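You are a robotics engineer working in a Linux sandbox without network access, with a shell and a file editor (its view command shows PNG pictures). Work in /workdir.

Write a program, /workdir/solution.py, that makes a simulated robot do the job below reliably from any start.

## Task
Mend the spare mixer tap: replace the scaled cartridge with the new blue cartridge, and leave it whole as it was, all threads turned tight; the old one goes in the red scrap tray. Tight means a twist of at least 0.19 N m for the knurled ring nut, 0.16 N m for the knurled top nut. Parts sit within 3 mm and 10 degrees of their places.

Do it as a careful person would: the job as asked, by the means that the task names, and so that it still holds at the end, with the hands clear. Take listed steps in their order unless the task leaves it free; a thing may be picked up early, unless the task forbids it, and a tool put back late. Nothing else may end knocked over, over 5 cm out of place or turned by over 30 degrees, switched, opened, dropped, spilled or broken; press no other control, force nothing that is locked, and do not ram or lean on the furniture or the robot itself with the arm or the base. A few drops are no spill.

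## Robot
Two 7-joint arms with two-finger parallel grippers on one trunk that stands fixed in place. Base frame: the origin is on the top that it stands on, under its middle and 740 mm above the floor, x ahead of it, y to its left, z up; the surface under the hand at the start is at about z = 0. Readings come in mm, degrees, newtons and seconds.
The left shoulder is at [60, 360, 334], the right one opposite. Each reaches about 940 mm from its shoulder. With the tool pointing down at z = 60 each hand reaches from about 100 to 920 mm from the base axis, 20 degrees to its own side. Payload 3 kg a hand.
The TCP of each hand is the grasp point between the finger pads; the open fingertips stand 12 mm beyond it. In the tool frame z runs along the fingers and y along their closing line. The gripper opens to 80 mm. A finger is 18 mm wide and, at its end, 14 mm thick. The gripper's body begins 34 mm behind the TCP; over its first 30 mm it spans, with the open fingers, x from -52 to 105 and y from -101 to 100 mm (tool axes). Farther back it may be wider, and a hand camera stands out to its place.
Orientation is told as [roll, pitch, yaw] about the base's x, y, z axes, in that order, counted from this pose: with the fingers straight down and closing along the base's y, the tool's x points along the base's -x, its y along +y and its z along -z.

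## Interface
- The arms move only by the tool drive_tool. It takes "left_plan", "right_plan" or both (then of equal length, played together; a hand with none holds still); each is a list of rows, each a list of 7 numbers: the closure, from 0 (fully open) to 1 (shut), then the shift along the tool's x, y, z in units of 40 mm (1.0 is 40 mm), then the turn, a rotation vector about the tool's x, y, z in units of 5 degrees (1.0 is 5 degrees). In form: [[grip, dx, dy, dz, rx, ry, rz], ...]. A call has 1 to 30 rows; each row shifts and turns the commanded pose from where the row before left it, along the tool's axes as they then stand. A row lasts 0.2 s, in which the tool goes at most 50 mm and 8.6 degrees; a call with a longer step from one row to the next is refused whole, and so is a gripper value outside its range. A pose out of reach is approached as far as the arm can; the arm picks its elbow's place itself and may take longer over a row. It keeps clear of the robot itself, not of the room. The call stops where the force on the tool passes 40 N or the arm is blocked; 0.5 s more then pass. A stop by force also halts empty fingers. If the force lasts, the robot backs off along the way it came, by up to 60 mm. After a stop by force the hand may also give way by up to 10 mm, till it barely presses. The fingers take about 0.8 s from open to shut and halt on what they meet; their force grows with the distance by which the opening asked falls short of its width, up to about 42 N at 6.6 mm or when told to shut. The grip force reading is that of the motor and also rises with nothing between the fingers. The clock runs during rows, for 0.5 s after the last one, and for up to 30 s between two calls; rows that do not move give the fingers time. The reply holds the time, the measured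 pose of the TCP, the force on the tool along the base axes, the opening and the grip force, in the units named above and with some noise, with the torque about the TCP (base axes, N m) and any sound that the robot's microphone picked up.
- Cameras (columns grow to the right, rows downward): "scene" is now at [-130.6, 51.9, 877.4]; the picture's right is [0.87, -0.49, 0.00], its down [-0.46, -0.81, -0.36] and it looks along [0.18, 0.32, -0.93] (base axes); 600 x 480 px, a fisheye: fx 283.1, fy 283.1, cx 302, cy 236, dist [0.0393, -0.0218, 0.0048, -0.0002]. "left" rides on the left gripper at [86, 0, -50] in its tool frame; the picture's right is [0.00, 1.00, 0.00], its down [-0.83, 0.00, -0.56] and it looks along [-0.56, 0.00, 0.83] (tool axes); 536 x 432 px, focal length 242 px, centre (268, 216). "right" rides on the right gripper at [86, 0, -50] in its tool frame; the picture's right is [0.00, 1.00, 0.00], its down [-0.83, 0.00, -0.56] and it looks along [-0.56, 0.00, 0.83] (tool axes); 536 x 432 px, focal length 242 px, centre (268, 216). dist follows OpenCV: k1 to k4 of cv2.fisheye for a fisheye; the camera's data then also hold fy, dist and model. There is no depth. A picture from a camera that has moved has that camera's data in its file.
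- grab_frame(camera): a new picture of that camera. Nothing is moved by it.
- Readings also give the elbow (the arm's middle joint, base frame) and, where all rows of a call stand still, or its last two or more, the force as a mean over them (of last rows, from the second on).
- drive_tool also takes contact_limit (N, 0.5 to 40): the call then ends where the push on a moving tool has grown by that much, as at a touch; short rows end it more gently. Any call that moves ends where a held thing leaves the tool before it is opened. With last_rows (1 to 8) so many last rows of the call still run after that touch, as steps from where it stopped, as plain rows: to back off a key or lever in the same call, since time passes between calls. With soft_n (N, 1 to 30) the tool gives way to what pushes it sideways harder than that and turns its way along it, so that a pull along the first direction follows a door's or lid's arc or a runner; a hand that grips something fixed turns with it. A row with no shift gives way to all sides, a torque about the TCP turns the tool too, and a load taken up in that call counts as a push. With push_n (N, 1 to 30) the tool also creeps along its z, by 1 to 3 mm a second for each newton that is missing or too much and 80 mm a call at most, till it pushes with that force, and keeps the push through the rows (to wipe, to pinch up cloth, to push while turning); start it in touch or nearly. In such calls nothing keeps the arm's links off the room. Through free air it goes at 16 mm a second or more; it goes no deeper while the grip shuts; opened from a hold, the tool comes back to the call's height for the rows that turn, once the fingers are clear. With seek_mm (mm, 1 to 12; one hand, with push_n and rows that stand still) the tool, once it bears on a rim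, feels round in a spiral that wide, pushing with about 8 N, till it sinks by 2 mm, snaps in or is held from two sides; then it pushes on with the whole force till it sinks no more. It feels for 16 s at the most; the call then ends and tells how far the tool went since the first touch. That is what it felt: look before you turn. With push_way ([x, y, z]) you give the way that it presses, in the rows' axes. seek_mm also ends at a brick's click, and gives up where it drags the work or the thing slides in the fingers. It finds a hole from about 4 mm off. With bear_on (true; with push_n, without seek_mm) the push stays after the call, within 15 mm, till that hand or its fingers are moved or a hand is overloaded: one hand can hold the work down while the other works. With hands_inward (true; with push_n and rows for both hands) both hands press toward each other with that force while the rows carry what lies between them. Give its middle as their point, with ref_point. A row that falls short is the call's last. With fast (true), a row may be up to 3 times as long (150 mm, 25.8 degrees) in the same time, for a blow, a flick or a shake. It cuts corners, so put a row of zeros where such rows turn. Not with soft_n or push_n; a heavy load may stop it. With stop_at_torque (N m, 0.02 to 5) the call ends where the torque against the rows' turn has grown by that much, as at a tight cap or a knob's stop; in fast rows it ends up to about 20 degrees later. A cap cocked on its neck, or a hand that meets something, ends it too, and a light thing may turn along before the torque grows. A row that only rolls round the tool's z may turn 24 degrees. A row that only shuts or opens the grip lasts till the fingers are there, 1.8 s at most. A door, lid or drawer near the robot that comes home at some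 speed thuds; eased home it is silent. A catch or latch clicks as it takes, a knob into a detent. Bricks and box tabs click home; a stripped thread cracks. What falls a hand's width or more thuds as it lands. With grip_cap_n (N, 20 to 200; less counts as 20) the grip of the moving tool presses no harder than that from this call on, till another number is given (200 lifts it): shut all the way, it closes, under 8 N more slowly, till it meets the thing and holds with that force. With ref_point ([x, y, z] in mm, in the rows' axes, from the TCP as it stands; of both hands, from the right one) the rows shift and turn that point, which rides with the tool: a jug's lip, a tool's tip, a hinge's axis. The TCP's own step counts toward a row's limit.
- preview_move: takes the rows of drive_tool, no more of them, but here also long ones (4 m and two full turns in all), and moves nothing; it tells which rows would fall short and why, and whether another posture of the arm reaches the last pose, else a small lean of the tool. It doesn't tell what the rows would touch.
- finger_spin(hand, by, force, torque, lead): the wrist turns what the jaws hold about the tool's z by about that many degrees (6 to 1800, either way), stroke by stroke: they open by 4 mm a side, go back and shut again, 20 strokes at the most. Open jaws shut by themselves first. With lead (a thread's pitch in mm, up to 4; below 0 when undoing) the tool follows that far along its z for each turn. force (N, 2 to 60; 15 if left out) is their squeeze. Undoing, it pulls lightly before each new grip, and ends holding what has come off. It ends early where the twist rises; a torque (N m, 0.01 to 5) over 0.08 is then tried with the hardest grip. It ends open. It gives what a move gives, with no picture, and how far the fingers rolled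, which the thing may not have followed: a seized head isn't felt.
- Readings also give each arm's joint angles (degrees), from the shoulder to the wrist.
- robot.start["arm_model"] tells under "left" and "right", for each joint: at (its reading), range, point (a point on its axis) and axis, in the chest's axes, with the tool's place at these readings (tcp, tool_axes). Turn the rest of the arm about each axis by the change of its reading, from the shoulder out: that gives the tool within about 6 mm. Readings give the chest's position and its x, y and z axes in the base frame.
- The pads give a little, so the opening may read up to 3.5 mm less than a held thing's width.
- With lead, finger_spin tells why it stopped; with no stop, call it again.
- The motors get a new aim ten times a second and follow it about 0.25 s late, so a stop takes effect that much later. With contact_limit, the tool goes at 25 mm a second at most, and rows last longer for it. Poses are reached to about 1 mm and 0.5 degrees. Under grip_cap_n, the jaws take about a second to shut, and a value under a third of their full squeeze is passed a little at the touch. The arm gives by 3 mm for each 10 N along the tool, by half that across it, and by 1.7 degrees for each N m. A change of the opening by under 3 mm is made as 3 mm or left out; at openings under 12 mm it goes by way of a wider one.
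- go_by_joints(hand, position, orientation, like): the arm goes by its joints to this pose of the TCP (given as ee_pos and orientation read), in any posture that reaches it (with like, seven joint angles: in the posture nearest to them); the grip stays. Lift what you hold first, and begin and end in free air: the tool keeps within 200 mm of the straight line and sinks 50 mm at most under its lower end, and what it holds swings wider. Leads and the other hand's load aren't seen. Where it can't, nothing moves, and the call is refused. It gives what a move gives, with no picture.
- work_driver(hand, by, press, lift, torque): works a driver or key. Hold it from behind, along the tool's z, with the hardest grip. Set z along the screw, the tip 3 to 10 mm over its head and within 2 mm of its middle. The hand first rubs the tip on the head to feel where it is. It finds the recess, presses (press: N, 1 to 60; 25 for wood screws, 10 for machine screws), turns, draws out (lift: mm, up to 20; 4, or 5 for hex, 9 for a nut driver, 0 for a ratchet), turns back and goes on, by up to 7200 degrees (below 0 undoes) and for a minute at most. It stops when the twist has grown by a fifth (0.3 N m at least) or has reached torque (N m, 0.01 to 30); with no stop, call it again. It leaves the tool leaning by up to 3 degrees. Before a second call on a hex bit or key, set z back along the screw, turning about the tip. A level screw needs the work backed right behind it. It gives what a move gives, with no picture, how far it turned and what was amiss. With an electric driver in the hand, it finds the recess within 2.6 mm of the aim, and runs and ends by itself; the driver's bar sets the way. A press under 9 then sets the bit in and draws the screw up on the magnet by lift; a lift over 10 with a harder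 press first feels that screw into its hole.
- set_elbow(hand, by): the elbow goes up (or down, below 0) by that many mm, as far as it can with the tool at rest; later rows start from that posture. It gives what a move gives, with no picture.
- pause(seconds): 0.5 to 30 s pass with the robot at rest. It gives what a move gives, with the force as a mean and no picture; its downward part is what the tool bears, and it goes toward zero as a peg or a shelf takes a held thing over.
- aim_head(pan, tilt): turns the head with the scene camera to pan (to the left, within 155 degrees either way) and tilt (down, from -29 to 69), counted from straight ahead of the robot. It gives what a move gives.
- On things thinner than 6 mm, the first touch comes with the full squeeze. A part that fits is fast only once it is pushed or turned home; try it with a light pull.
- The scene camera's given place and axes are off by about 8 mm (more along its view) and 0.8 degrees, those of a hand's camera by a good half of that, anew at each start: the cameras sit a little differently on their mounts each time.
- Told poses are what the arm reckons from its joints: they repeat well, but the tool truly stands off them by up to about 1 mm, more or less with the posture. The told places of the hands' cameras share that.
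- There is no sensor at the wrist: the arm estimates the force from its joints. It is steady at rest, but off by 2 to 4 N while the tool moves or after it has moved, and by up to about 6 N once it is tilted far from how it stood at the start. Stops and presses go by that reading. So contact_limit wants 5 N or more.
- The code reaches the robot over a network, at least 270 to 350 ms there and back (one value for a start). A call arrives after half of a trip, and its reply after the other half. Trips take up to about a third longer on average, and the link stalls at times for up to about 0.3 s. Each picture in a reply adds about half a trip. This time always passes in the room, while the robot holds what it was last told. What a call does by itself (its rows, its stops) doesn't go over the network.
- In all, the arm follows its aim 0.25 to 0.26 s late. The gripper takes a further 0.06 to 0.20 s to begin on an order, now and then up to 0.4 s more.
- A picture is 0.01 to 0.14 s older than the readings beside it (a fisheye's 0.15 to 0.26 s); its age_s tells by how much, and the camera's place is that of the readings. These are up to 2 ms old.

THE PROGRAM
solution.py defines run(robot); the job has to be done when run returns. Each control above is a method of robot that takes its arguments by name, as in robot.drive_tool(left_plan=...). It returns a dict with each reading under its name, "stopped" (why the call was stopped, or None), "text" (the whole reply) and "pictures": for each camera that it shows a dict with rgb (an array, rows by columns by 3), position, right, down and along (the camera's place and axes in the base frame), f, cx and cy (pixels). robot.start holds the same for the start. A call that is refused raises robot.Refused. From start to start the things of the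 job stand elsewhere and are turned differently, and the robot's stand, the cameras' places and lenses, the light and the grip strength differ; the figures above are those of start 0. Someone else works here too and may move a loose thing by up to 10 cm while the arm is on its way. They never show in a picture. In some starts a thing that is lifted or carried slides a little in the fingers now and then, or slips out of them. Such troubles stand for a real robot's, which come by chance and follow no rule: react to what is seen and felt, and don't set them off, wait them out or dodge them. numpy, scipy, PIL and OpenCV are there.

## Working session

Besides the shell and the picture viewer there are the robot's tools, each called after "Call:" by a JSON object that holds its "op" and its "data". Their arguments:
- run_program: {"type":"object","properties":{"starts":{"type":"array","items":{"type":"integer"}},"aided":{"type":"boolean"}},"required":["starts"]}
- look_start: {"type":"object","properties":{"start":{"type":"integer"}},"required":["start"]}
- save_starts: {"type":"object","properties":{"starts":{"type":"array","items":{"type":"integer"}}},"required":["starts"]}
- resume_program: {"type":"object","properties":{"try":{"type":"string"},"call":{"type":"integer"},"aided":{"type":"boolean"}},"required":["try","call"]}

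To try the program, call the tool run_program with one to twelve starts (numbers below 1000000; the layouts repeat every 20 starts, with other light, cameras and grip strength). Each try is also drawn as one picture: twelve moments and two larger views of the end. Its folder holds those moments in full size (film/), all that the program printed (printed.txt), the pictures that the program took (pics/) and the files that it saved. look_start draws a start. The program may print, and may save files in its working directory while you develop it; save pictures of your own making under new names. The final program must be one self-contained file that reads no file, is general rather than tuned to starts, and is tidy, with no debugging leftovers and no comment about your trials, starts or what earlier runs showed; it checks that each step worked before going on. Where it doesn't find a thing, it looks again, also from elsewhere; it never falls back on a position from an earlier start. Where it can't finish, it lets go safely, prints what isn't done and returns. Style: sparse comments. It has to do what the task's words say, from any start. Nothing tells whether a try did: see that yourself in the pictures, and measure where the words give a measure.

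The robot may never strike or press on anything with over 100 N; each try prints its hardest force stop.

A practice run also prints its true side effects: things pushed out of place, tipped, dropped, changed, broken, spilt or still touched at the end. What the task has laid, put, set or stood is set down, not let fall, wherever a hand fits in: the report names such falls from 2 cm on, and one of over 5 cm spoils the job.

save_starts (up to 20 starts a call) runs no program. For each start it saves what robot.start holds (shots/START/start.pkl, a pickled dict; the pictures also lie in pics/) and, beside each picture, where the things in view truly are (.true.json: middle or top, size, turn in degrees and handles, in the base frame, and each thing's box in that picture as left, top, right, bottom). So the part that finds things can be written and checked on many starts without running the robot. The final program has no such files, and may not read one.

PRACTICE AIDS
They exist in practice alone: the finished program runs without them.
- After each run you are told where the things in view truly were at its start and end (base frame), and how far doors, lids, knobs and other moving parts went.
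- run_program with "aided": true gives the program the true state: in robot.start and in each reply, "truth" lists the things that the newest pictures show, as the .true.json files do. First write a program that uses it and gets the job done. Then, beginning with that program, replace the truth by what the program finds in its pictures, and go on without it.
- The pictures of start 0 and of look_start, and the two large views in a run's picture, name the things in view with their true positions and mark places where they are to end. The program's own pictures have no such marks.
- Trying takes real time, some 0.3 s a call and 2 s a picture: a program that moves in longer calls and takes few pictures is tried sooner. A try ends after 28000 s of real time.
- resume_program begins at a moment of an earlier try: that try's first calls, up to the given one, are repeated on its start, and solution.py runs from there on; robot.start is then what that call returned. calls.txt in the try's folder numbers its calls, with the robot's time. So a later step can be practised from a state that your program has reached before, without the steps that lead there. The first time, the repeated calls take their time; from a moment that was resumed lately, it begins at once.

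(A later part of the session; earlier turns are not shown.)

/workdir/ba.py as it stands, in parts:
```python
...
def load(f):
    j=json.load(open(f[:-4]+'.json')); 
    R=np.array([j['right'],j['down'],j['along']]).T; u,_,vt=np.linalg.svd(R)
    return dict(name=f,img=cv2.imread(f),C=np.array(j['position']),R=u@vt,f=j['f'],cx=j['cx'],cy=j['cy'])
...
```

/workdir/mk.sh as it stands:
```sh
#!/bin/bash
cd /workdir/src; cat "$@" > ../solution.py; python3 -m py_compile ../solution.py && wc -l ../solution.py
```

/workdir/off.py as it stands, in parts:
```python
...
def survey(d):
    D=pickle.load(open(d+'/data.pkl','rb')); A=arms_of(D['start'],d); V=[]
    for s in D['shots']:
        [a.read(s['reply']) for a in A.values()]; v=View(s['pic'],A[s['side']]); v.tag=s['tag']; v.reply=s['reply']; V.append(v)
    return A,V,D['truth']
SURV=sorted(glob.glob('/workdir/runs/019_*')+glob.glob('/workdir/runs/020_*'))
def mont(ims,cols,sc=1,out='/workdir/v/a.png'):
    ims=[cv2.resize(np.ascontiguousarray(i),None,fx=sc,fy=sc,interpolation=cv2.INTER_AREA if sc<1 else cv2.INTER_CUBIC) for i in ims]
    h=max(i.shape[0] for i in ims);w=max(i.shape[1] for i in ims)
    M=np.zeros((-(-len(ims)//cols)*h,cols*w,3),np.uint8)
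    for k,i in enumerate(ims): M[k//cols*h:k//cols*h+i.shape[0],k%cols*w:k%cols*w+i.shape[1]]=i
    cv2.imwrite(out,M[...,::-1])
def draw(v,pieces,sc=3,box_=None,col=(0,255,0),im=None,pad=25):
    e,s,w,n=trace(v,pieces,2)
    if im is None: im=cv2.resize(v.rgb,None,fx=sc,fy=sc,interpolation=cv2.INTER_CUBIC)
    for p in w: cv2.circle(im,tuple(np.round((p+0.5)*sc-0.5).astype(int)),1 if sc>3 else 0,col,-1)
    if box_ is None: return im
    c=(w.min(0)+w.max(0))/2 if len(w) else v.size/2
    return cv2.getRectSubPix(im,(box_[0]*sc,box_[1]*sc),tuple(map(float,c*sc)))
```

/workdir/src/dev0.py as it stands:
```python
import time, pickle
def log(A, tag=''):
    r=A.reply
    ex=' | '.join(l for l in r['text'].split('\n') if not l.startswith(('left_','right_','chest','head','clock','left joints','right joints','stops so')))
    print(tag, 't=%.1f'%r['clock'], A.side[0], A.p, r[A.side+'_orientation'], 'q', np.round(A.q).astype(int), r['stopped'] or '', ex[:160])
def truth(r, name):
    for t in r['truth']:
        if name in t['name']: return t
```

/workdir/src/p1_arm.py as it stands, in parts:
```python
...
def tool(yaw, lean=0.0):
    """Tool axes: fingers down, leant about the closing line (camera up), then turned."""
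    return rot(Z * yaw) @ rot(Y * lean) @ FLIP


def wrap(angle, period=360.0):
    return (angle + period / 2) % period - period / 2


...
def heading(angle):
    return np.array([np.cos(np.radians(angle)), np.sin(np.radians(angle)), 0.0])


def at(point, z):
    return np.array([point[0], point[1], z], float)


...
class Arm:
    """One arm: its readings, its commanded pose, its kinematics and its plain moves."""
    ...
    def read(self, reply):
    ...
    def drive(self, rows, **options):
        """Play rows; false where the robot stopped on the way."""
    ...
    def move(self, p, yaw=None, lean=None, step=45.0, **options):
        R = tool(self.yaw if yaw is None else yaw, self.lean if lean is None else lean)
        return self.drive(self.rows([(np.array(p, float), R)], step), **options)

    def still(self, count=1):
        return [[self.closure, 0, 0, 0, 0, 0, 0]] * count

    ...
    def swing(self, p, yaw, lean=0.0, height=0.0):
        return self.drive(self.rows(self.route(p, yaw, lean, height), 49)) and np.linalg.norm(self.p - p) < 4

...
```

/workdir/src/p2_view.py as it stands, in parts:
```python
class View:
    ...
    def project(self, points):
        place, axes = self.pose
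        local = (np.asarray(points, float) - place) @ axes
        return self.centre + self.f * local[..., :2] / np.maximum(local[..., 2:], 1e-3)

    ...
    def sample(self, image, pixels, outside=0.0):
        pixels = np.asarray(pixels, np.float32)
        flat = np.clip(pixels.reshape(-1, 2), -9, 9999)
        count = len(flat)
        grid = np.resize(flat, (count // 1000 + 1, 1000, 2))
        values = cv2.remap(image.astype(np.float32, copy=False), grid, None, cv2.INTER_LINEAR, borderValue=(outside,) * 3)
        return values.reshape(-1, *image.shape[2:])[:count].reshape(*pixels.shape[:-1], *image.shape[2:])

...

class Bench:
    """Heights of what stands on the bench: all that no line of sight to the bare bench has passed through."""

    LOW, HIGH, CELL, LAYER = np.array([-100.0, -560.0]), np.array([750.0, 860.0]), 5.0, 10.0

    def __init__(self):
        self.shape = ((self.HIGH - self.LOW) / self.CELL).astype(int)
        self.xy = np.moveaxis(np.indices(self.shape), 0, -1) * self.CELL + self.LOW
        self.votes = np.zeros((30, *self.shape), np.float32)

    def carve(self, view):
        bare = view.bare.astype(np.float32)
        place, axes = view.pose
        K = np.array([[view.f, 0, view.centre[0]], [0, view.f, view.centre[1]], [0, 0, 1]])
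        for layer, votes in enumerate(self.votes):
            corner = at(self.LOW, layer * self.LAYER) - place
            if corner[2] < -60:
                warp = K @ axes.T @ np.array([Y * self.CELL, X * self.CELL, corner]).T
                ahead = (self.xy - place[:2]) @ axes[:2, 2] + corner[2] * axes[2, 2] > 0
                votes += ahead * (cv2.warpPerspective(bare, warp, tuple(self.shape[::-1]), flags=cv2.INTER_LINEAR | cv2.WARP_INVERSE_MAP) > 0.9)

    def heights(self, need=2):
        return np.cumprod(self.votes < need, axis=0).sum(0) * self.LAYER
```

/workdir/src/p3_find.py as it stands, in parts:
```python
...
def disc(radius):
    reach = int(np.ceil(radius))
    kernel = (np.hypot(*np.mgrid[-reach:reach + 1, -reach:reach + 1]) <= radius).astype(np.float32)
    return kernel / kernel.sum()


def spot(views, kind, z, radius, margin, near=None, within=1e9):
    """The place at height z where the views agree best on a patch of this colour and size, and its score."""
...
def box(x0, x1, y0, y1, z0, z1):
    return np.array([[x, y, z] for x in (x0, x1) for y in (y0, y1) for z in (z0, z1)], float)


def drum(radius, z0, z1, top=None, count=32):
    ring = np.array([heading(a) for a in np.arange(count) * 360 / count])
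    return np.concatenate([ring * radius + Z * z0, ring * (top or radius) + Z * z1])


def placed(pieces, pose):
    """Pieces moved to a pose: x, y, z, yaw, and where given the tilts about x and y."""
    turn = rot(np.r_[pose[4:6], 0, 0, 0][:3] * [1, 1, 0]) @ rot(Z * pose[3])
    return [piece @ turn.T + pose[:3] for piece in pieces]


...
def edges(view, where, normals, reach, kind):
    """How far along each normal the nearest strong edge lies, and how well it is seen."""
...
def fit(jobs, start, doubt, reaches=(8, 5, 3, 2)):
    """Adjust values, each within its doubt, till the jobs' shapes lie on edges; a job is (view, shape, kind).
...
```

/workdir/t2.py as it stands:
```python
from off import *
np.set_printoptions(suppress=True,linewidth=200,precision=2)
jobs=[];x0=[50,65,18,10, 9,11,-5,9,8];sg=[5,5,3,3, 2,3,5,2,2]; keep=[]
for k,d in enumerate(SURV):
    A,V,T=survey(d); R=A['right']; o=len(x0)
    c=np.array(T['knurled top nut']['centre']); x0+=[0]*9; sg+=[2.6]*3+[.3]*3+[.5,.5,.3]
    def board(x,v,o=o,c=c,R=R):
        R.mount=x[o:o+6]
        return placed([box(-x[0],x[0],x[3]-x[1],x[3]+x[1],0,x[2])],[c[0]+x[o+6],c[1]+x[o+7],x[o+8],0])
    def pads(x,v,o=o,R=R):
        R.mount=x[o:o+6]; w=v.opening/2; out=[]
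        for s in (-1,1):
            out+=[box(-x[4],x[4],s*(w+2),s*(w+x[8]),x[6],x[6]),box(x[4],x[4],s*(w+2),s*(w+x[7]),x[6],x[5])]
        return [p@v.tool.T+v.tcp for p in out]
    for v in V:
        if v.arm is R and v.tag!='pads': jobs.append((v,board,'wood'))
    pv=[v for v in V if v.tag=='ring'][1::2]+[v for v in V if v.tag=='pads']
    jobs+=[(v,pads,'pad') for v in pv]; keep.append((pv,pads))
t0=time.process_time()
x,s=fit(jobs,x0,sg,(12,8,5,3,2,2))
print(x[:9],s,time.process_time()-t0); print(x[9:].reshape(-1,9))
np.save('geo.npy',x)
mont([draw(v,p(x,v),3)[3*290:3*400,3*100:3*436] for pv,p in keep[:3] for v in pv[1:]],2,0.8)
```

View /workdir/v/a.png

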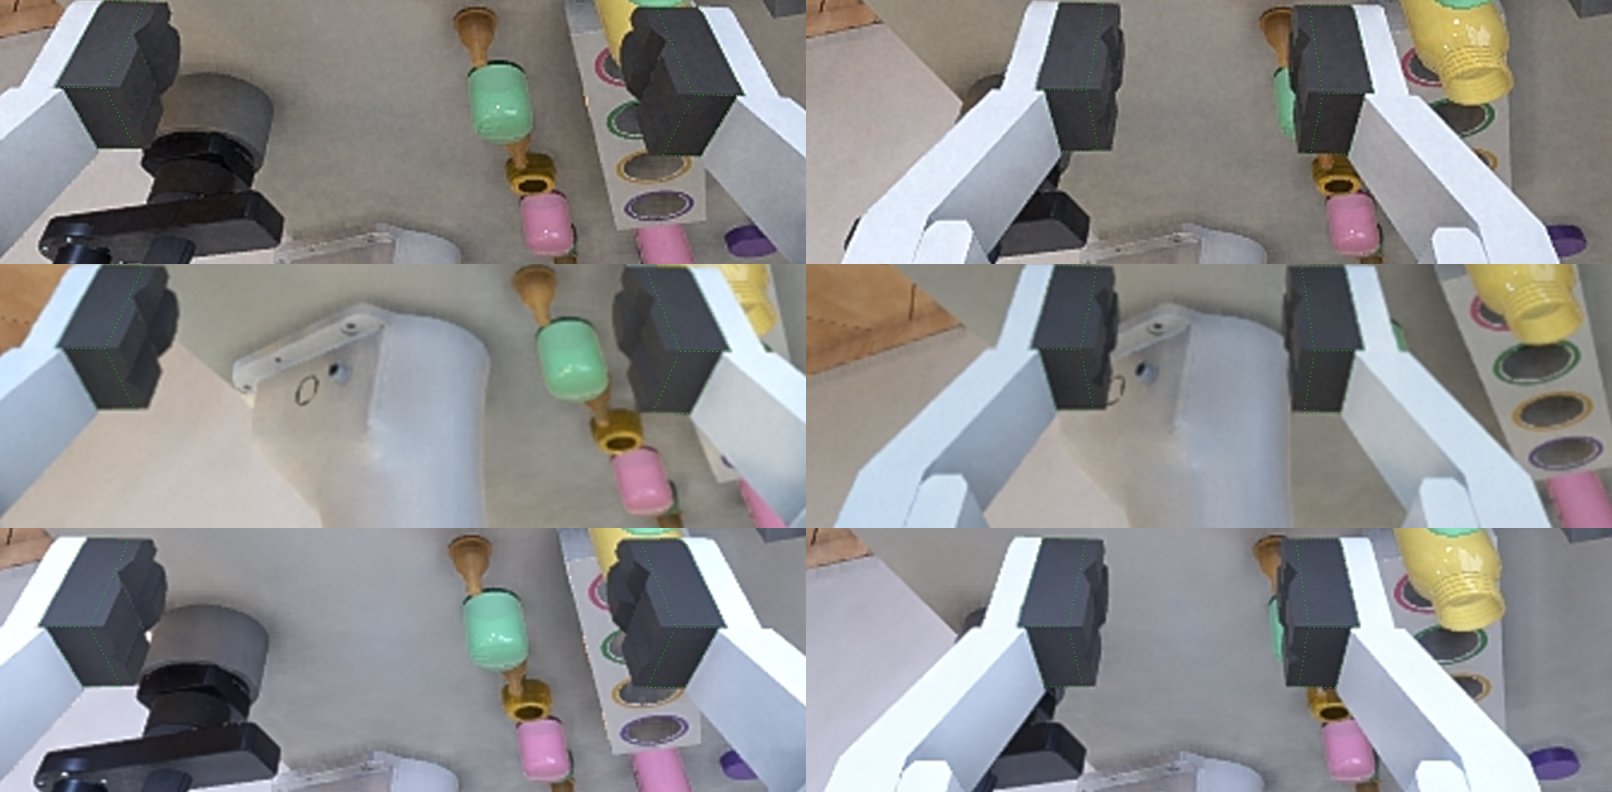

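```bash
cd /workdir && python3 - <<'EOF'
s=open('t2.py').read()
s=s.replace("x0=[50,65,18,10, 9,11,-5,9,8]","x0=[50,65,18,10, 8.6,10.8,-4.5,9.4,8.2]").replace("[2.6]*3+[.3]*3","[2.6,2.6,6]+[.35]*3").replace("(12,8,5,3,2,2)","(12,8,5,3,2,2,2,1.5)")
s=s[:s.index("mont(")]
open('t2.py','w').write(s)
EOF
python3 t2.py
```

```text
[49.67 64.12 16.91  9.52  8.55 10.46 -4.79  9.35  8.15] 0.4887309968471527 15.592064008000001
[[  0.87  -0.13  -1.01  -0.18  -0.37  -0.48  -0.42   0.39  -0.  ]
 [  2.54   0.62  -3.11   0.35  -0.55  -0.03  -0.22  -0.5    0.07]
 [  2.81  -1.23  -1.13  -0.17   0.04  -0.12  -0.11  -0.12  -0.01]
 [  1.13   1.75  -3.22   0.07   0.56   0.03  -0.14   0.16   0.11]
 [  3.65  -4.63  -0.62  -0.28   0.1   -0.36   0.21  -0.03  -0.06]
 [ -0.97  -0.97   7.55  -0.53  -0.03  -0.09   0.72   0.02   0.03]
 [ -0.48  -4.58  -1.12  -0.39   0.11  -0.13   0.17   0.03  -0.08]
 [ -0.15  -1.65  -8.41   0.24  -0.27  -0.47   0.34   0.39   0.04]
 [  1.4    1.03  -4.52   0.36  -0.06   0.19  -0.11  -0.63   0.16]
 [ -1.45  -0.22 -10.06  -0.52  -0.1   -0.53   0.25   0.28  -0.09]]
```

```bash
cd /workdir && cat > t3.py <<'EOF'
from off import *
np.set_printoptions(suppress=True,linewidth=200,precision=2)
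G=np.load('geo.npy')[9:].reshape(-1,9); ims=[]
for k,d in enumerate(SURV):
    A,V,T=survey(d); R=A['right']; R.mount=G[k,:6]; W=[v for v in V if v.tag=='ring']
    c=np.array(T['knurled top nut']['centre'])+[G[k,6],G[k,7],0]
    def bar(x,v):
        return placed([np.array([[20,s*x[0],x[3]] for s in (-1,1)]+[[x[2]-4,s*x[1],x[4]] for s in (-1,1)]+[[x[2],s*(x[1]-4),x[4]] for s in (-1,1)])],[c[0],c[1],0,90])
    def hub(x,v): return placed([drum(x[0],x[1],x[1]),drum(x[2],x[1],x[3])],[c[0],c[1],0,90])
    x,s=fit([(v,bar,None) for v in W],[12,12,98,131,131],[2,2,2,4,4],(6,4,3,2,2))
    y,s2=fit([(v,hub,None) for v in W],[17,133,12,144],[2,2,1,2],(4,3,2,2))
    print(d[-8:],x,'%.2f'%s,y,'%.2f'%s2)
    if k in (0,5): ims+=[draw(v,bar(x,v)+hub(y,v),2,(200,200)) for v in W]
mont(ims,4)
EOF
python3 t3.py
```

```text
_start33 [ 10.84   8.45  97.76 126.93 126.72] 0.84 [ 17.39 133.76  12.06 145.04] 0.74
_start20 [ 11.39   8.56  96.44 127.36 127.2 ] 0.79 [ 17.22 133.67  11.91 144.79] 0.72
_start22 [ 11.5    8.65  97.02 127.22 128.03] 0.82 [ 17.42 133.44  11.98 145.38] 0.76
_start23 [ 11.1    8.61  97.17 126.26 126.89] 0.84 [ 17.4  132.82  11.89 145.16] 0.74
_start27 [ 10.06   8.68  97.63 127.68 125.86] 0.85 [ 17.51 132.52  11.97 144.66] 0.80
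_start28 [ 10.03   9.44  97.52 129.38 126.84] 0.63 [ 17.23 133.1   11.95 145.45] 0.68
_start30 [ 10.09   9.33  97.25 129.23 126.51] 0.62 [ 17.1  133.28  11.96 145.51] 0.62
_start31 [ 11.17   8.67  97.39 126.56 127.22] 0.79 [ 17.27 133.29  11.95 145.39] 0.71
_start36 [ 11.46   8.66  97.11 127.15 127.33] 0.78 [ 17.31 133.29  11.97 145.59] 0.74
_start38 [  9.95   9.13  96.94 129.13 126.88] 0.70 [ 17.24 133.34  11.85 145.41] 0.70
```

View /workdir/v/a.png

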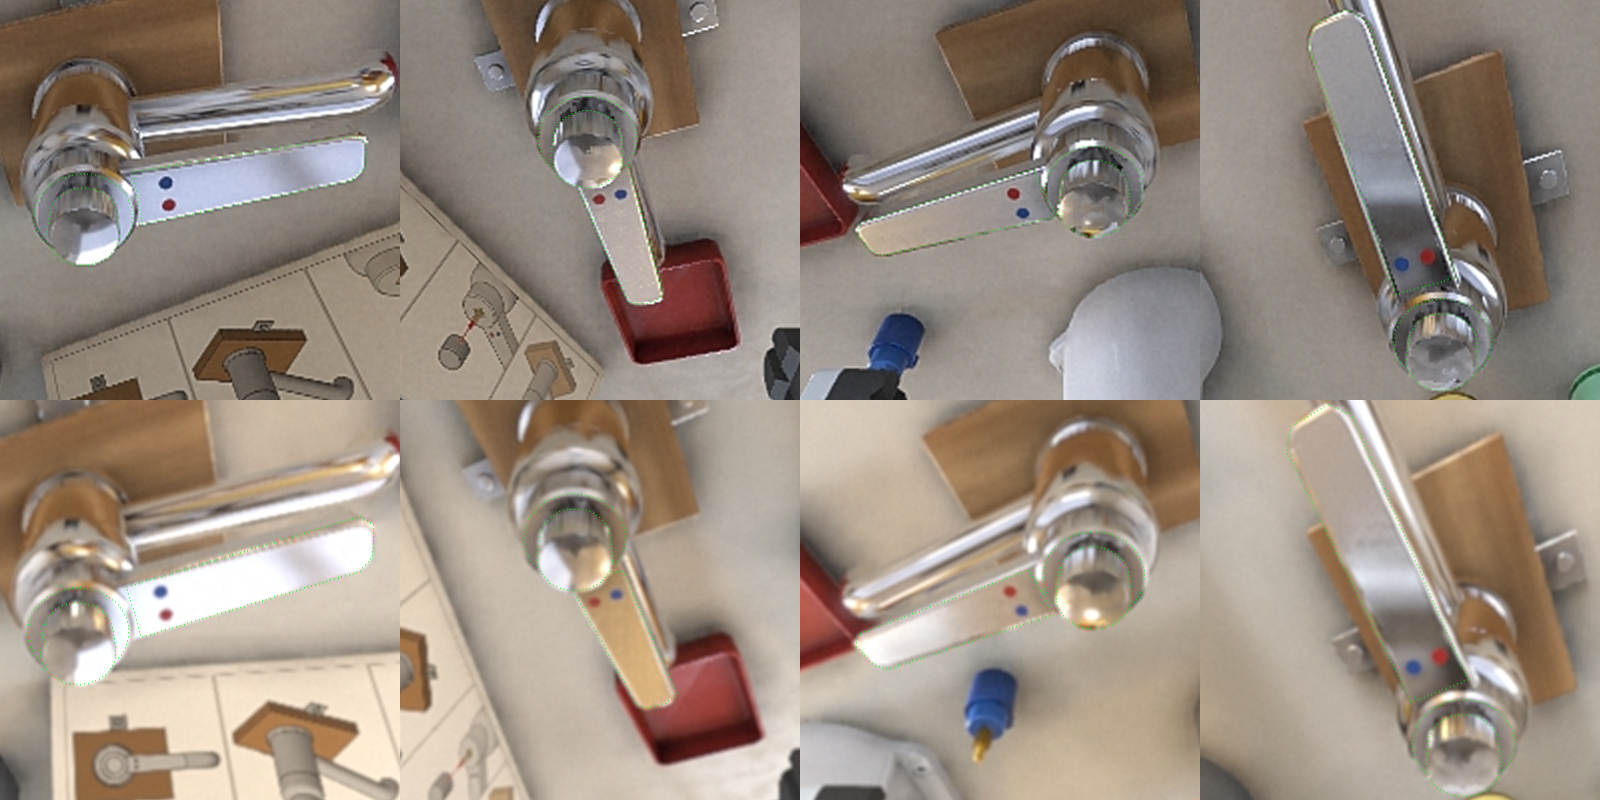

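```bash
cd /workdir && cat >> src/p3_find.py <<'EOF'


BOARD = [box(-54.6, 73.6, -49.7, 49.7, 0, 16.9)]
BAR = np.array([[x, side * y, z] for x, y in ((20, 11), (93, 8.7), (97.3, 4.7)) for side in (-1, 1) for z in (10,)], float)
TRAY = [np.concatenate([drum(9, 0, 25, count=12) + [x, y, 0] for x in (-48.5, 48.5) for y in (-38.5, 38.5)])]
MOUNT_DOUBT = [2.6, 2.6, 6.0, 0.35, 0.35, 0.35]


def pads(view):
    """The two faces of each finger pad that the camera sees."""
    faces = []
    for side in (-1, 1):
        inner = view.opening / 2 + 2
        faces += [box(-8.55, 8.55, side * inner, side * (inner + 6.15), -4.8, -4.8),
                  box(8.55, 8.55, side * inner, side * (inner + 7.35), -4.8, 10.5)]
    return [face @ view.tool.T + view.tcp for face in faces]


def locate(views, pieces, kind, starts, doubt, reaches=(8, 5, 3, 2)):
    """The best of the poses that the pieces settle in from these starts, and its share of edges."""
    jobs = [(view, lambda pose, _: placed(pieces, pose), kind) for view in views]
    return max((fit(jobs, start, doubt, reaches) for start in starts), key=lambda result: result[1])


def calibrate(arms, views, board=None):
    """Correct the cameras' mounts by the finger pads and, where its rough pose is given, by the tap's board."""
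    def mounted(shape):
        def inner(values, view):
            view.arm.mount = values[4:].reshape(-1, 6)[arms.index(view.arm)]
            return shape(values, view)
        return inner

    jobs = []
    for arm in arms:
        own = [view for view in views if view.arm is arm]
        jobs += [(view, mounted(lambda _, view: pads(view)), "pad") for view in own[-4:]]
        if board is not None:
            jobs += [(view, mounted(lambda pose, _: placed(BOARD, pose[:4])), "wood") for view in own]
    start = np.concatenate([np.zeros(4) if board is None else board] + [arm.mount for arm in arms])
    doubt = ([0] * 4 if board is None else [8, 8, 0.3, 5]) + MOUNT_DOUBT * len(arms)
    values, _ = fit(jobs, start, doubt, (14, 9, 5, 3, 2) if board is None else (6, 4, 2.5, 2))
    for arm, mount in zip(arms, values[4:].reshape(-1, 6)):
        arm.mount = mount
    return values[:4]


def find_tap(views, rough):
    """The pose of the tap's board, its x along the spout, or None."""
    starts = [np.r_[(rough - heading(yaw) * 9.5)[:2], 0, yaw] for yaw in range(0, 180, 20)]
    pose, share = locate(views, BOARD, "wood", starts, [15, 15, 0, 20], (16, 10, 6, 3))
    other = np.r_[pose[:3] + heading(pose[3]) * 19, pose[3] + 180]
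    bars = [locate(views, [BAR + Z * 117], None, [start], [1.5, 1.5, 1.5, 5], (5, 3, 2))[1] for start in (pose, other)]
    if share < 0.2 or max(bars) < 0.35:
        return None
    return (pose, other)[int(np.argmax(bars))]
EOF
cat > t1.py <<'EOF'
from off import *
np.set_printoptions(suppress=True,linewidth=200,precision=2)
G=np.load('geo.npy')[9:].reshape(-1,9); M={}
for k,d in enumerate(SURV):
    A,V,T=survey(d); arms=list(A.values()); W=[v for v in V if v.tag=='wide']; Rg=[v for v in V if v.tag=='ring']
    c=np.array(T['knurled top nut']['centre']); t0=time.process_time()
    calibrate(arms,W); m0=A['right'].mount.copy()
    p,s=spot(W,'wood',15,58,35,at([300,100],0),330)
    b=find_tap(Rg,p)
    b2=calibrate(arms,W+Rg,b)
    p,s=spot(W,'red',10,55,35)
    tr,s=locate(W,TRAY,'red',[np.r_[p,y] for y in (0,45,90,135)],[10,10,0,30],(10,6,3,2))
    tt=T['red scrap tray']
    print(d[-8:],b[:2]-c[:2],b2-np.r_[c[:2],0,90],'m0',m0-G[k,:6],'m',A['right'].mount-G[k,:6],'tray',tr[:2]-tt['centre'][:2],'%.1f %.2f'%(wrap(tr[3]-tt['yaw'],180),s),'%.1fs'%(time.process_time()-t0))
    M[d]={s:a.mount for s,a in A.items()}
pickle.dump(M,open('mounts.pkl','wb'))
EOF
python3 t1.py
cat > t3.py <<'EOF'
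from off import *
M=pickle.load(open('mounts.pkl','rb')); ims=[]
for k,d in enumerate(SURV):
    A,V,T=survey(d)
    for s,a in A.items(): a.mount=M[d][s]
    t=T['blue cartridge']; lug=t['yaw']-90; c=at(t['centre'],0)-heading(lug)*1.5
    if k in (1,3,5,6):
        W=[v for v in V if v.tag=='cart']
        for v in (W+W)[:5]:
            im=draw(v,placed([drum(17.5,0,33),box(17,20.5,-3,3,25,33),drum(12.5,33,46),drum(3,61,72)],np.r_[c,lug]),4,(76,76))
            ims.append(im)
mont(ims,5)
EOF
python3 t3.py
```

```text
_start33 [-1.13  0.58] [-0.62  0.82 -0.02  0.12] m0 [-0.37  0.24 -0.08  0.15  0.14 -0.06] m [-0.12 -0.12  0.06 -0.06  0.03 -0.06] tray [1.54 3.9 ] -0.5 0.52 1.7s
_start20 [-0.36 -1.08] [-0.4  -1.34  0.09 -0.06] m0 [-1.08 -0.48  0.28 -0.31  0.45 -0.2 ] m [ 0.14  0.16 -0.01  0.09 -0.07 -0.  ] tray [ 1.71 -2.8 ] -0.3 0.41 1.6s
_start22 [-0.41 -0.  ] [-0.14 -0.24 -0.01 -0.17] m0 [ 0.02  0.33 -0.07  0.2   0.02  0.01] m [ 0.06  0.02  0.    0.02 -0.01  0.02] tray [-0.75  0.  ] 0.3 0.54 1.8s
_start23 [-0.33  0.08] [-0.35 -0.01  0.02 -0.14] m0 [ 0.81 -0.16  0.14 -0.11 -0.36  0.14] m [ 0.1  -0.01  0.03 -0.02 -0.04  0.03] tray [ 0.33 -2.79] -0.4 0.62 1.6s
_start27 [-0.26  0.39] [ 0.19 -0.11 -0.11 -0.07] m0 [ 0.29  0.63 -0.14  0.36 -0.09  0.08] m [ 0.14 -0.05  0.13 -0.04 -0.04  0.04] tray [ 1.68 -1.42] -0.1 0.51 1.6s
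_start28 [1.   0.14] [ 0.9   0.07  0.04 -0.07] m0 [ 0.14  0.71 -0.31  0.49 -0.07  0.02] m [ 0.06 -0.04  0.03 -0.01 -0.03  0.01] tray [-0.22 -2.7 ] -0.1 0.55 1.7s
_start30 [ 0.1  -0.17] [ 0.38 -0.36  0.01 -0.2 ] m0 [ 0.33  0.73 -0.29  0.46 -0.15  0.05] m [ 0.25  0.12  0.    0.08 -0.08  0.09] tray [-1.32 -5.75] -1.7 0.38 1.7s
_start31 [0.44 1.27] [0.59 0.63 0.08 0.04] m0 [-0.02 -0.28  0.21 -0.19  0.02  0.01] m [ 0.04 -0.04  0.04 -0.02 -0.02 -0.  ] tray [ 0.58 -0.86] 0.1 0.67 1.6s
_start36 [-0.14 -0.79] [-0.05 -1.17  0.08 -0.13] m0 [-0.31 -0.49  0.37 -0.34  0.14 -0.09] m [-0.   -0.03  0.08 -0.04  0.01  0.02] tray [-1.66 -2.9 ] 0.2 0.42 1.6s
_start38 [0.17 0.28] [ 0.39 -0.02  0.02 -0.17] m0 [ 0.38  0.86 -0.24  0.48 -0.13  0.11] m [ 0.14 -0.03  0.04  0.   -0.05  0.04] tray [-0.95 -1.97] -0.2 0.50 1.6s
```

View /workdir/v/a.png

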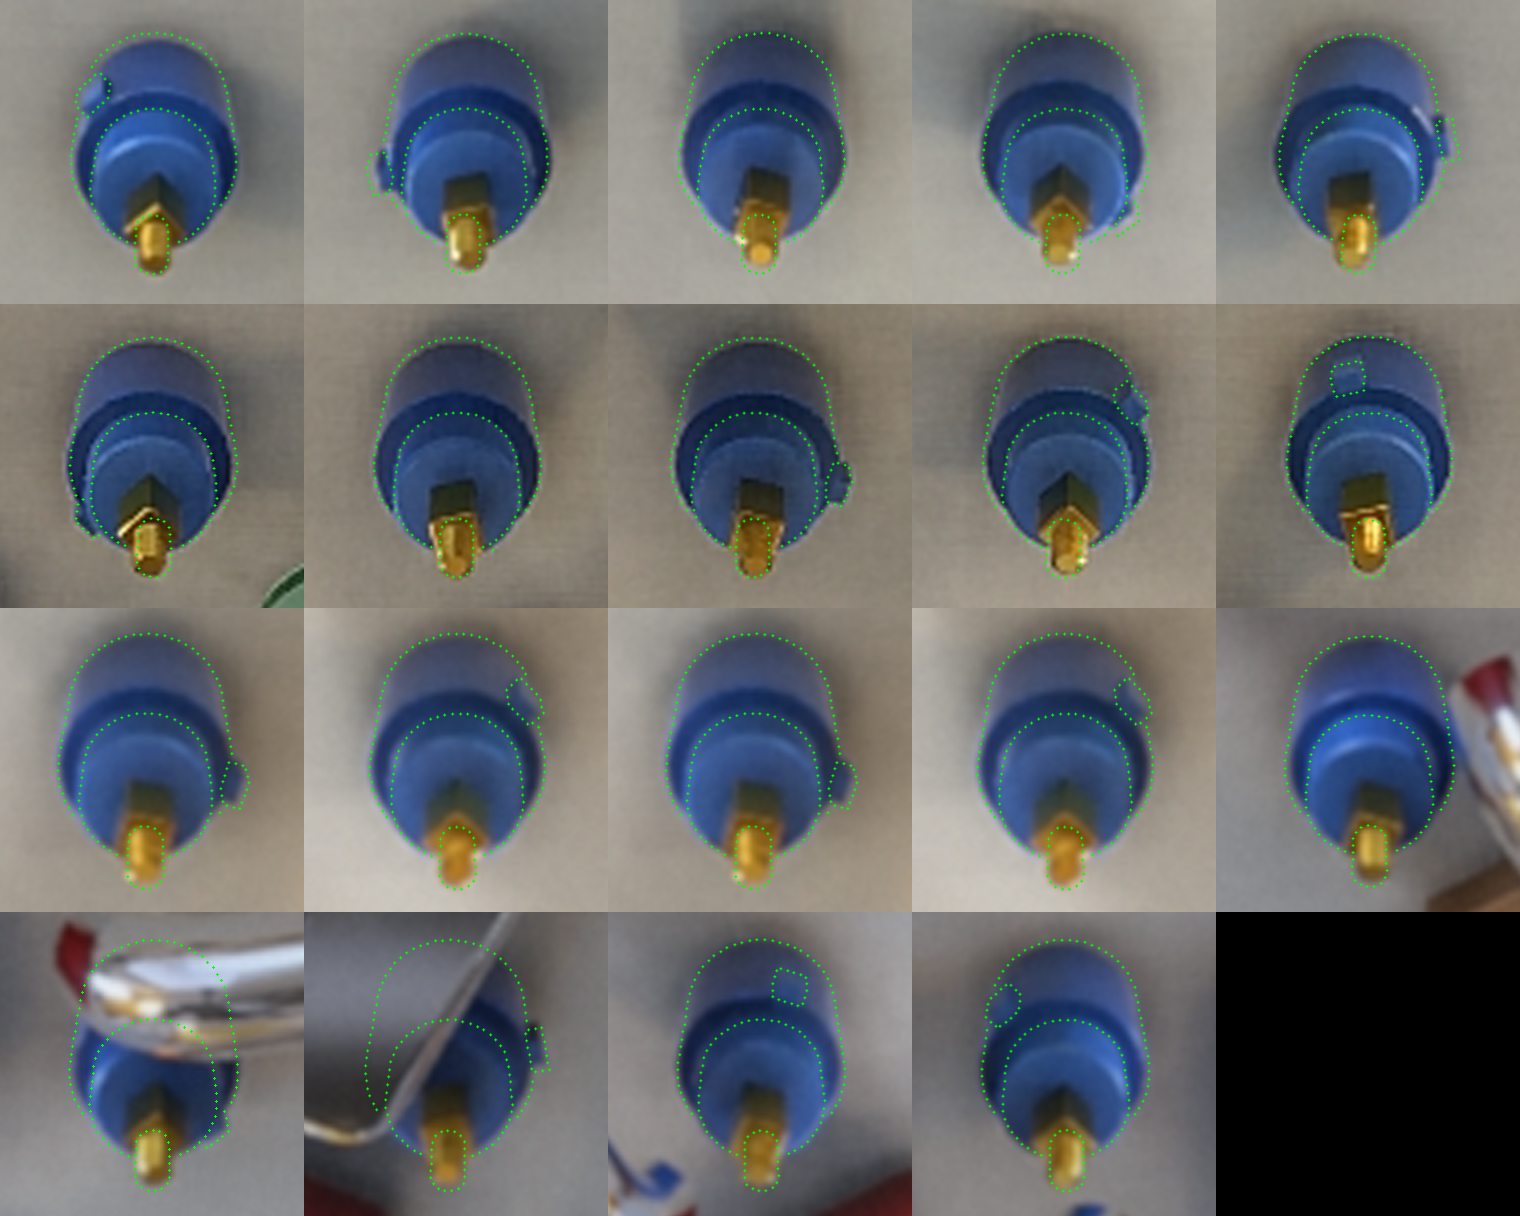

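```bash
cd /workdir
cat > t3.py <<'EOF'
from off import *
np.set_printoptions(suppress=True,linewidth=200,precision=1)
M=pickle.load(open('mounts.pkl','rb')); ims=[]
sph=np.random.default_rng(0).normal(size=(300,3)); sph/=np.linalg.norm(sph,axis=1)[:,None]
for k,d in enumerate(SURV[:4]):
    A,V,T=survey(d)
    for s,a in A.items(): a.mount=M[d][s]
    W=[v for v in V if v.tag=='ring']; c=np.array(T['knurled top nut']['centre'])
    def sp(x,v): return placed([np.r_[sph*x[0]+[35,0,x[1]],sph*x[0]+[x[2],0,x[3]]]],[c[0],c[1],0,90])
    x,s=max([fit([(v,sp,None) for v in W[::2]],[10,z0,112,z1],[1,6,6,6],(6,4,3,2,2)) for z0 in (45,55,65) for z1 in (60,70,80,90)],key=lambda r:r[1])
    print(x,s)
    if k==0: ims+=[draw(v,sp(x,v),2,(200,150)) for v in W]
mont(ims,4)
EOF
python3 t3.py
```

```text
[  8.8  45.8 116.4  65.7] 0.6802520751953125
[  9.1  48.1 114.2  66.2] 0.7276460528373718
[  7.9  59.9 113.9  71.5] 0.6803389191627502
[ 10.5  69.7 109.6  83.8] 0.6652666330337524
```

View /workdir/v/a.png

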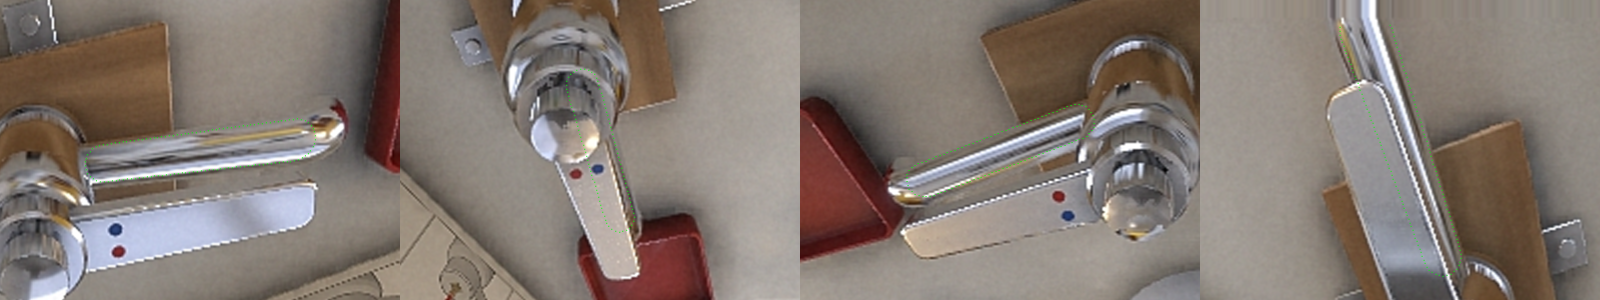

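```bash
cd /workdir && cat > t3.py <<'EOF'
from off import *
M=pickle.load(open('mounts.pkl','rb')); ims=[]
d=SURV[0]; A,V,T=survey(d)
for s,a in A.items(): a.mount=M[d][s]
W=[v for v in V if v.tag=='ring']; c=at(T['knurled top nut']['centre'],0)
for v in W[::2]:
    z,u=np.mgrid[150:0:-0.3,-40:150:0.3]
    P=c+u[...,None]*Y+z[...,None]*Z
    im=v.sample(v.rgb,v.project(P)).astype(np.uint8).copy()
    for zz in range(0,150,20): cv2.putText(im,str(zz),(0,int((150-zz)/0.3)),0,0.4,(0,255,0)); im[min(int((150-zz)/0.3),499),::4]=(0,255,0)
    for uu in range(-40,150,20): cv2.putText(im,str(uu),(int((uu+40)/0.3),10),0,0.4,(0,255,0)); im[::4,int((uu+40)/0.3)]=(0,255,0)
    ims.append(im)
mont(ims,2)
EOF
python3 t3.py
```

```text
(no output)
```

View /workdir/v/a.png

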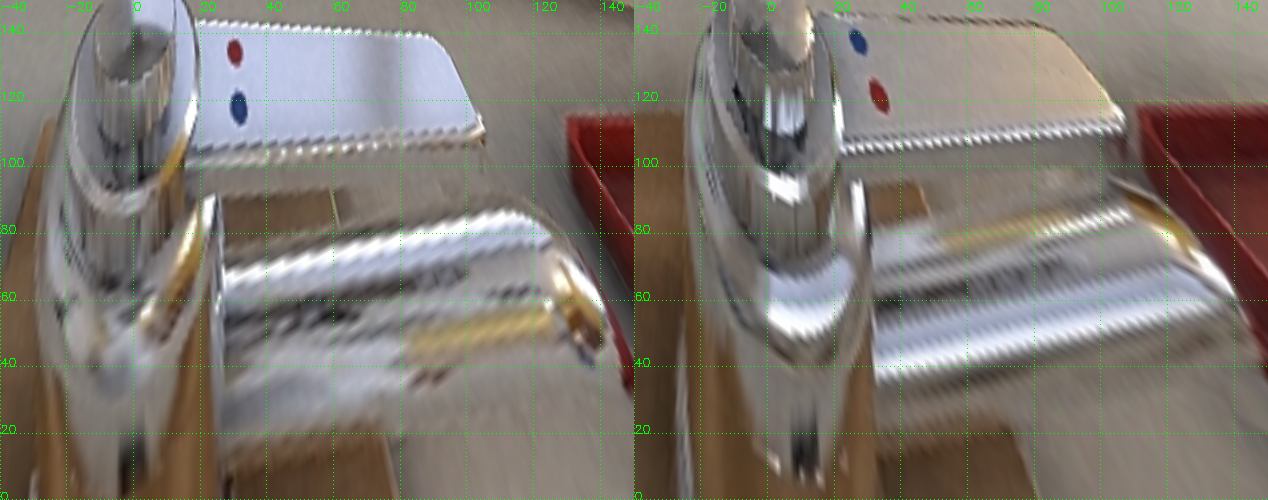

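```bash
cd /workdir && python3 - <<'EOF'
s=open('src/p2_view.py').read()
i=s.index("class Bench:")
open('src/p2_view.py','w').write(s[:i].rstrip('\n')+'\n')
EOF
cat > src/p4_bench.py <<'EOF'


def hand_points(opening):
    """Points on the underside of the fingers, the gripper's body and the wrist, in tool axes."""
    fingers = [[x, side * (opening / 2 + y), z] for x in (-9, 0, 9) for side in (-1, 1)
               for y, z in ((0, 12), (7, 12), (14, 12), (20, -6), (28, -16), (36, -26))]
    body = [[x, y, -34] for x in np.linspace(-52, 105, 12) for y in np.linspace(-101, 101, 15)]
    rim = [[x, y, z] for x in (-52, 112) for y in np.linspace(-101, 101, 9) for z in (-60, -90)]
    wrist = [heading(a) * 70 - Z * z for a in range(0, 360, 30) for z in (120, 180, 240)]
    return np.array(fingers + body + rim + wrist, float)


class Bench:
    """Heights of what stands on the bench: known things, and all that no line of sight to the bare bench has passed."""

    LOW, HIGH, CELL, LAYER = np.array([-100.0, -560.0]), np.array([750.0, 860.0]), 5.0, 10.0

    def __init__(self):
        self.shape = ((self.HIGH - self.LOW) / self.CELL).astype(int)
        self.xy = np.moveaxis(np.indices(self.shape), 0, -1) * self.CELL + self.LOW
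        self.votes = np.zeros((30, *self.shape), np.float32)
        self.things, self.maps = {}, {}

    def carve(self, view):
        bare = view.bare.astype(np.float32)
        weight = 0.4 if np.mean(view.rgb[view.bare].max(1, initial=0) > 240) > 0.1 else 1.0
        place, axes = view.pose
        K = np.array([[view.f, 0, view.centre[0]], [0, view.f, view.centre[1]], [0, 0, 1]])
        for layer, votes in enumerate(self.votes):
            corner = at(self.LOW, layer * self.LAYER) - place
            if corner[2] < -60:
                warp = K @ axes.T @ np.array([Y * self.CELL, X * self.CELL, corner]).T
                ahead = (self.xy - place[:2]) @ axes[:2, 2] + corner[2] * axes[2, 2] > 0
                seen = cv2.warpPerspective(bare, warp, tuple(self.shape[::-1]), flags=cv2.INTER_LINEAR | cv2.WARP_INVERSE_MAP)
                votes += weight * ahead * (seen > 0.9)
        self.maps = {}

    def footprint(self, piece):
        cells = (piece[:, 1::-1] - self.LOW[::-1]) / self.CELL
        mask = np.zeros(self.shape, np.uint8)
        return cv2.fillConvexPoly(mask, cv2.convexHull(np.round(cells * 16).astype(np.int32)), 1, shift=4)

    def explain(self, pieces, margin):
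        """Drop from the carved heights what is only the blur round a known thing."""
        for piece in pieces:
            self.votes[:, cv2.dilate(self.footprint(piece), (disc(margin / self.CELL) > 0).astype(np.uint8)) > 0] = 9
        self.maps = {}

    def put(self, name, pieces):
        self.things[name] = pieces
        self.maps = {}

    def heights(self, margin, without=None):
        if (margin, without) not in self.maps:
            heights = (np.cumprod(self.votes < 1, axis=0).sum(0) * self.LAYER).astype(np.float32)
            for name, pieces in self.things.items():
                for piece in pieces if name != without else []:
                    heights = np.maximum(heights, self.footprint(piece) * np.float32(piece[:, 2].max()))
            self.maps[margin, without] = cv2.dilate(heights, (disc(margin / self.CELL) > 0).astype(np.uint8))
        return self.maps[margin, without]

    def under(self, points, margin, without=None):
        cells = np.clip(np.round((points[..., :2] - self.LOW) / self.CELL).astype(int), 0, self.shape - 1)
        return self.heights(margin, without)[cells[..., 0], cells[..., 1]]

    def room(self, poses, points, margin, without=None):
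        """The least height of the points above what stands within margin of them, over these tool poses."""
        world = np.array([points @ R.T + p for p, R in poses])
        under = self.under(world, margin, without)
        return float(np.min(world[..., 2] - np.where(under > 0, under, -12.0)))


TAP = BOARD + [box(-12, 32, -70, 70, 0, 20), box(20, 137, -13, 13, 0, 82), drum(29, 0, 101)]
EOF
cat > t3.py <<'EOF'
from off import *
M=pickle.load(open('mounts.pkl','rb')); ims=[]
def hmap(B,margin=0.1):
    H=B.heights(margin); im=cv2.applyColorMap(np.clip(H*255/200,0,255).astype(np.uint8),cv2.COLORMAP_TURBO)[...,::-1].copy(); im[H==0]=255
    return im[::-1,::-1][15:,20:-30]
for k,d in enumerate(SURV):
    A,V,T=survey(d)
    for s,a in A.items(): a.mount=M[d][s]
    B=Bench()
    for v in V:
        if v.tag in('wide','ring'): B.carve(v)
    tap=np.r_[T['knurled top nut']['centre'][:2],0,90]; t=T['red scrap tray']; c=T['blue cartridge']['centre']
    for n,p,m in (('tap',placed(TAP,tap),25),('tray',placed(TRAY,np.r_[t['centre'][:2],0,t['yaw']]),25),('new',placed([drum(20,0,72)],np.r_[c[:2],0,0]),20)):
        B.put(n,p); B.explain(p,m)
    ims.append(hmap(B))
mont(ims,4,1.7)
EOF
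python3 t3.py
```

```text
(no output)
```

View /workdir/v/a.png

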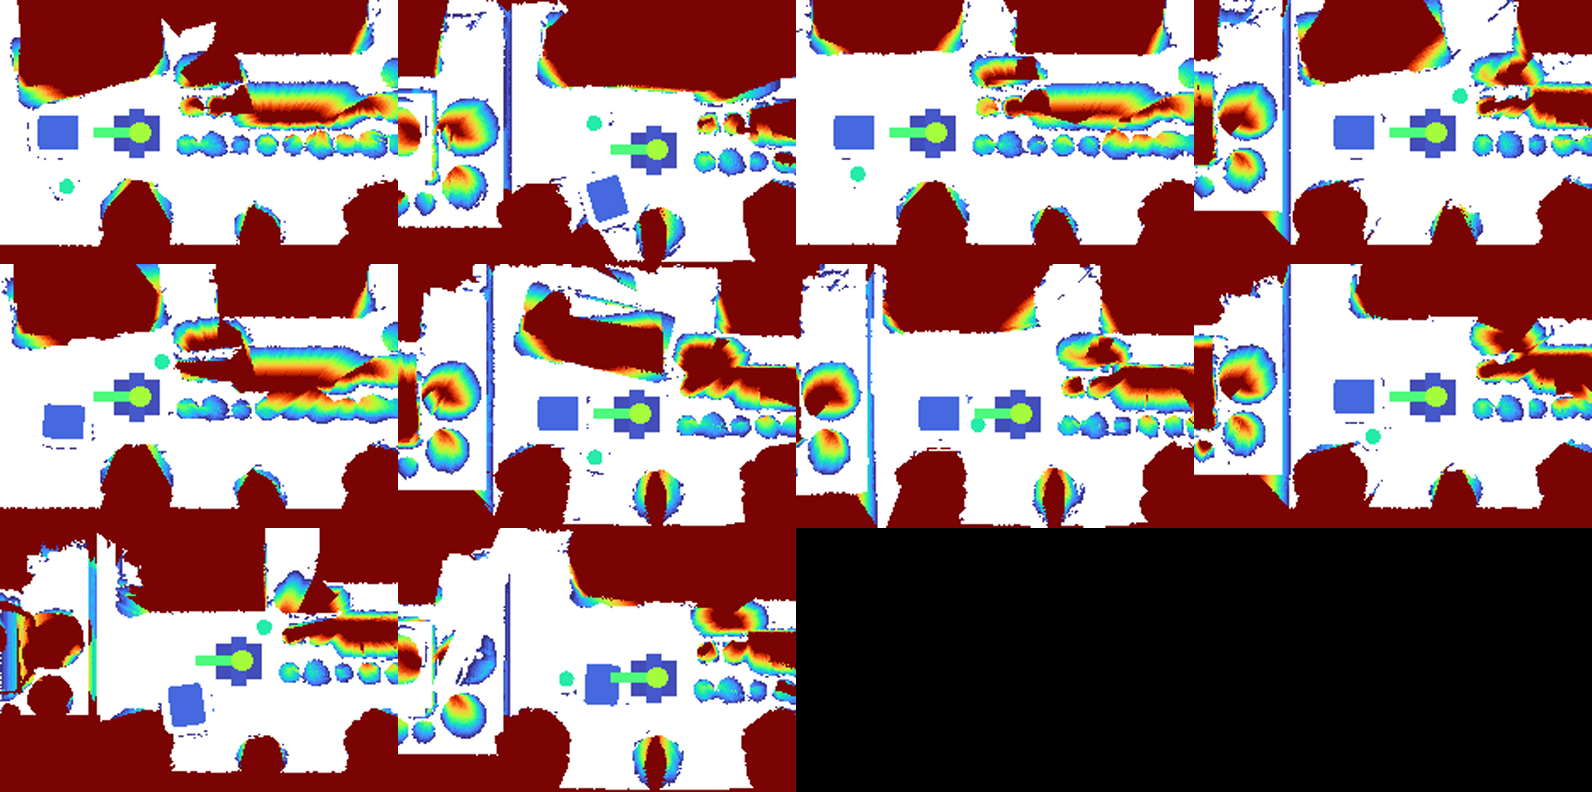

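```bash
cd /workdir && ls runs/020_start23 runs/020_start23/film | head -30; python3 -c "
from off import *
ims=[]
for f in sorted(glob.glob('runs/020_start23/film/*'))[8:12]: 
    im=cv2.imread(f)[...,::-1]; print(im.shape); ims.append(im)
mont(ims,2,1.0)
"
```

```text
runs/020_start23:
calls.txt
data.pkl
film
film.png
pics
printed.txt
solution.py

runs/020_start23/film:
00_0s.png
01_5s.png
02_12s.png
03_20s.png
04_25s.png
05_32s.png
06_38s.png
07_43s.png
08_48s.png
09_54s.png
10_60s.png
11_61s.png
(400, 640, 3)
(400, 640, 3)
(400, 640, 3)
(400, 640, 3)
```

View /workdir/v/a.png

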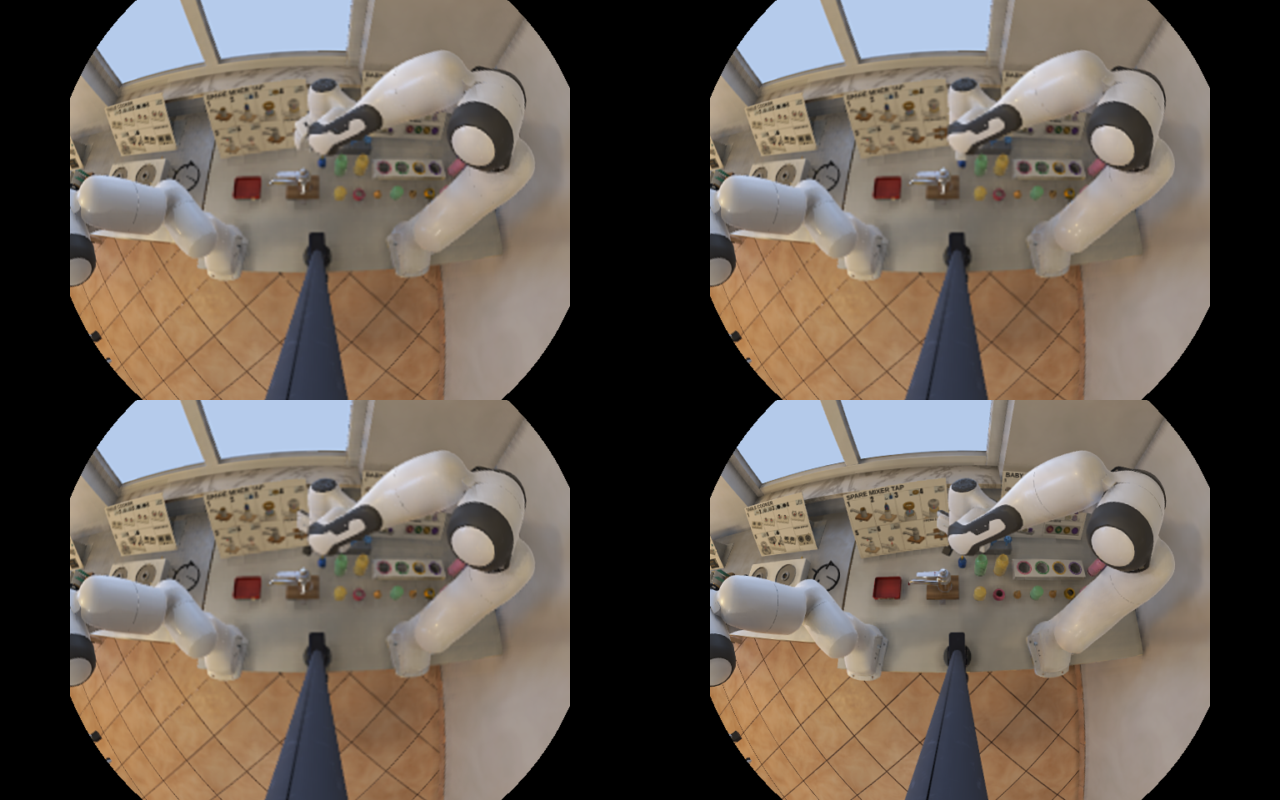

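```bash
cd /workdir && cat > src/x3.py <<'EOF'
def run(robot):
    L,R=Arm(robot,'left'),Arm(robot,'right'); L.pair=R.pair=[L,R]
    R.swing(np.array([340.,20,340]),90,0,340); log(R)
    L.move([340,270,360],-90,-50); log(L)
    out=[]
    for yaw in (90,0,-45,180):
        R.swing(np.array([340.,20,340]),yaw,0,340); R.drive(R.still(3)); log(R)
        out.append((robot.grab_frame(camera='left')['pictures']['left'],R.p,R.R))
    pickle.dump(out,open('hand.pkl','wb'))
EOF
./mk.sh p1_arm.py p2_view.py dev0.py x3.py
```

```text
312 ../solution.py
```

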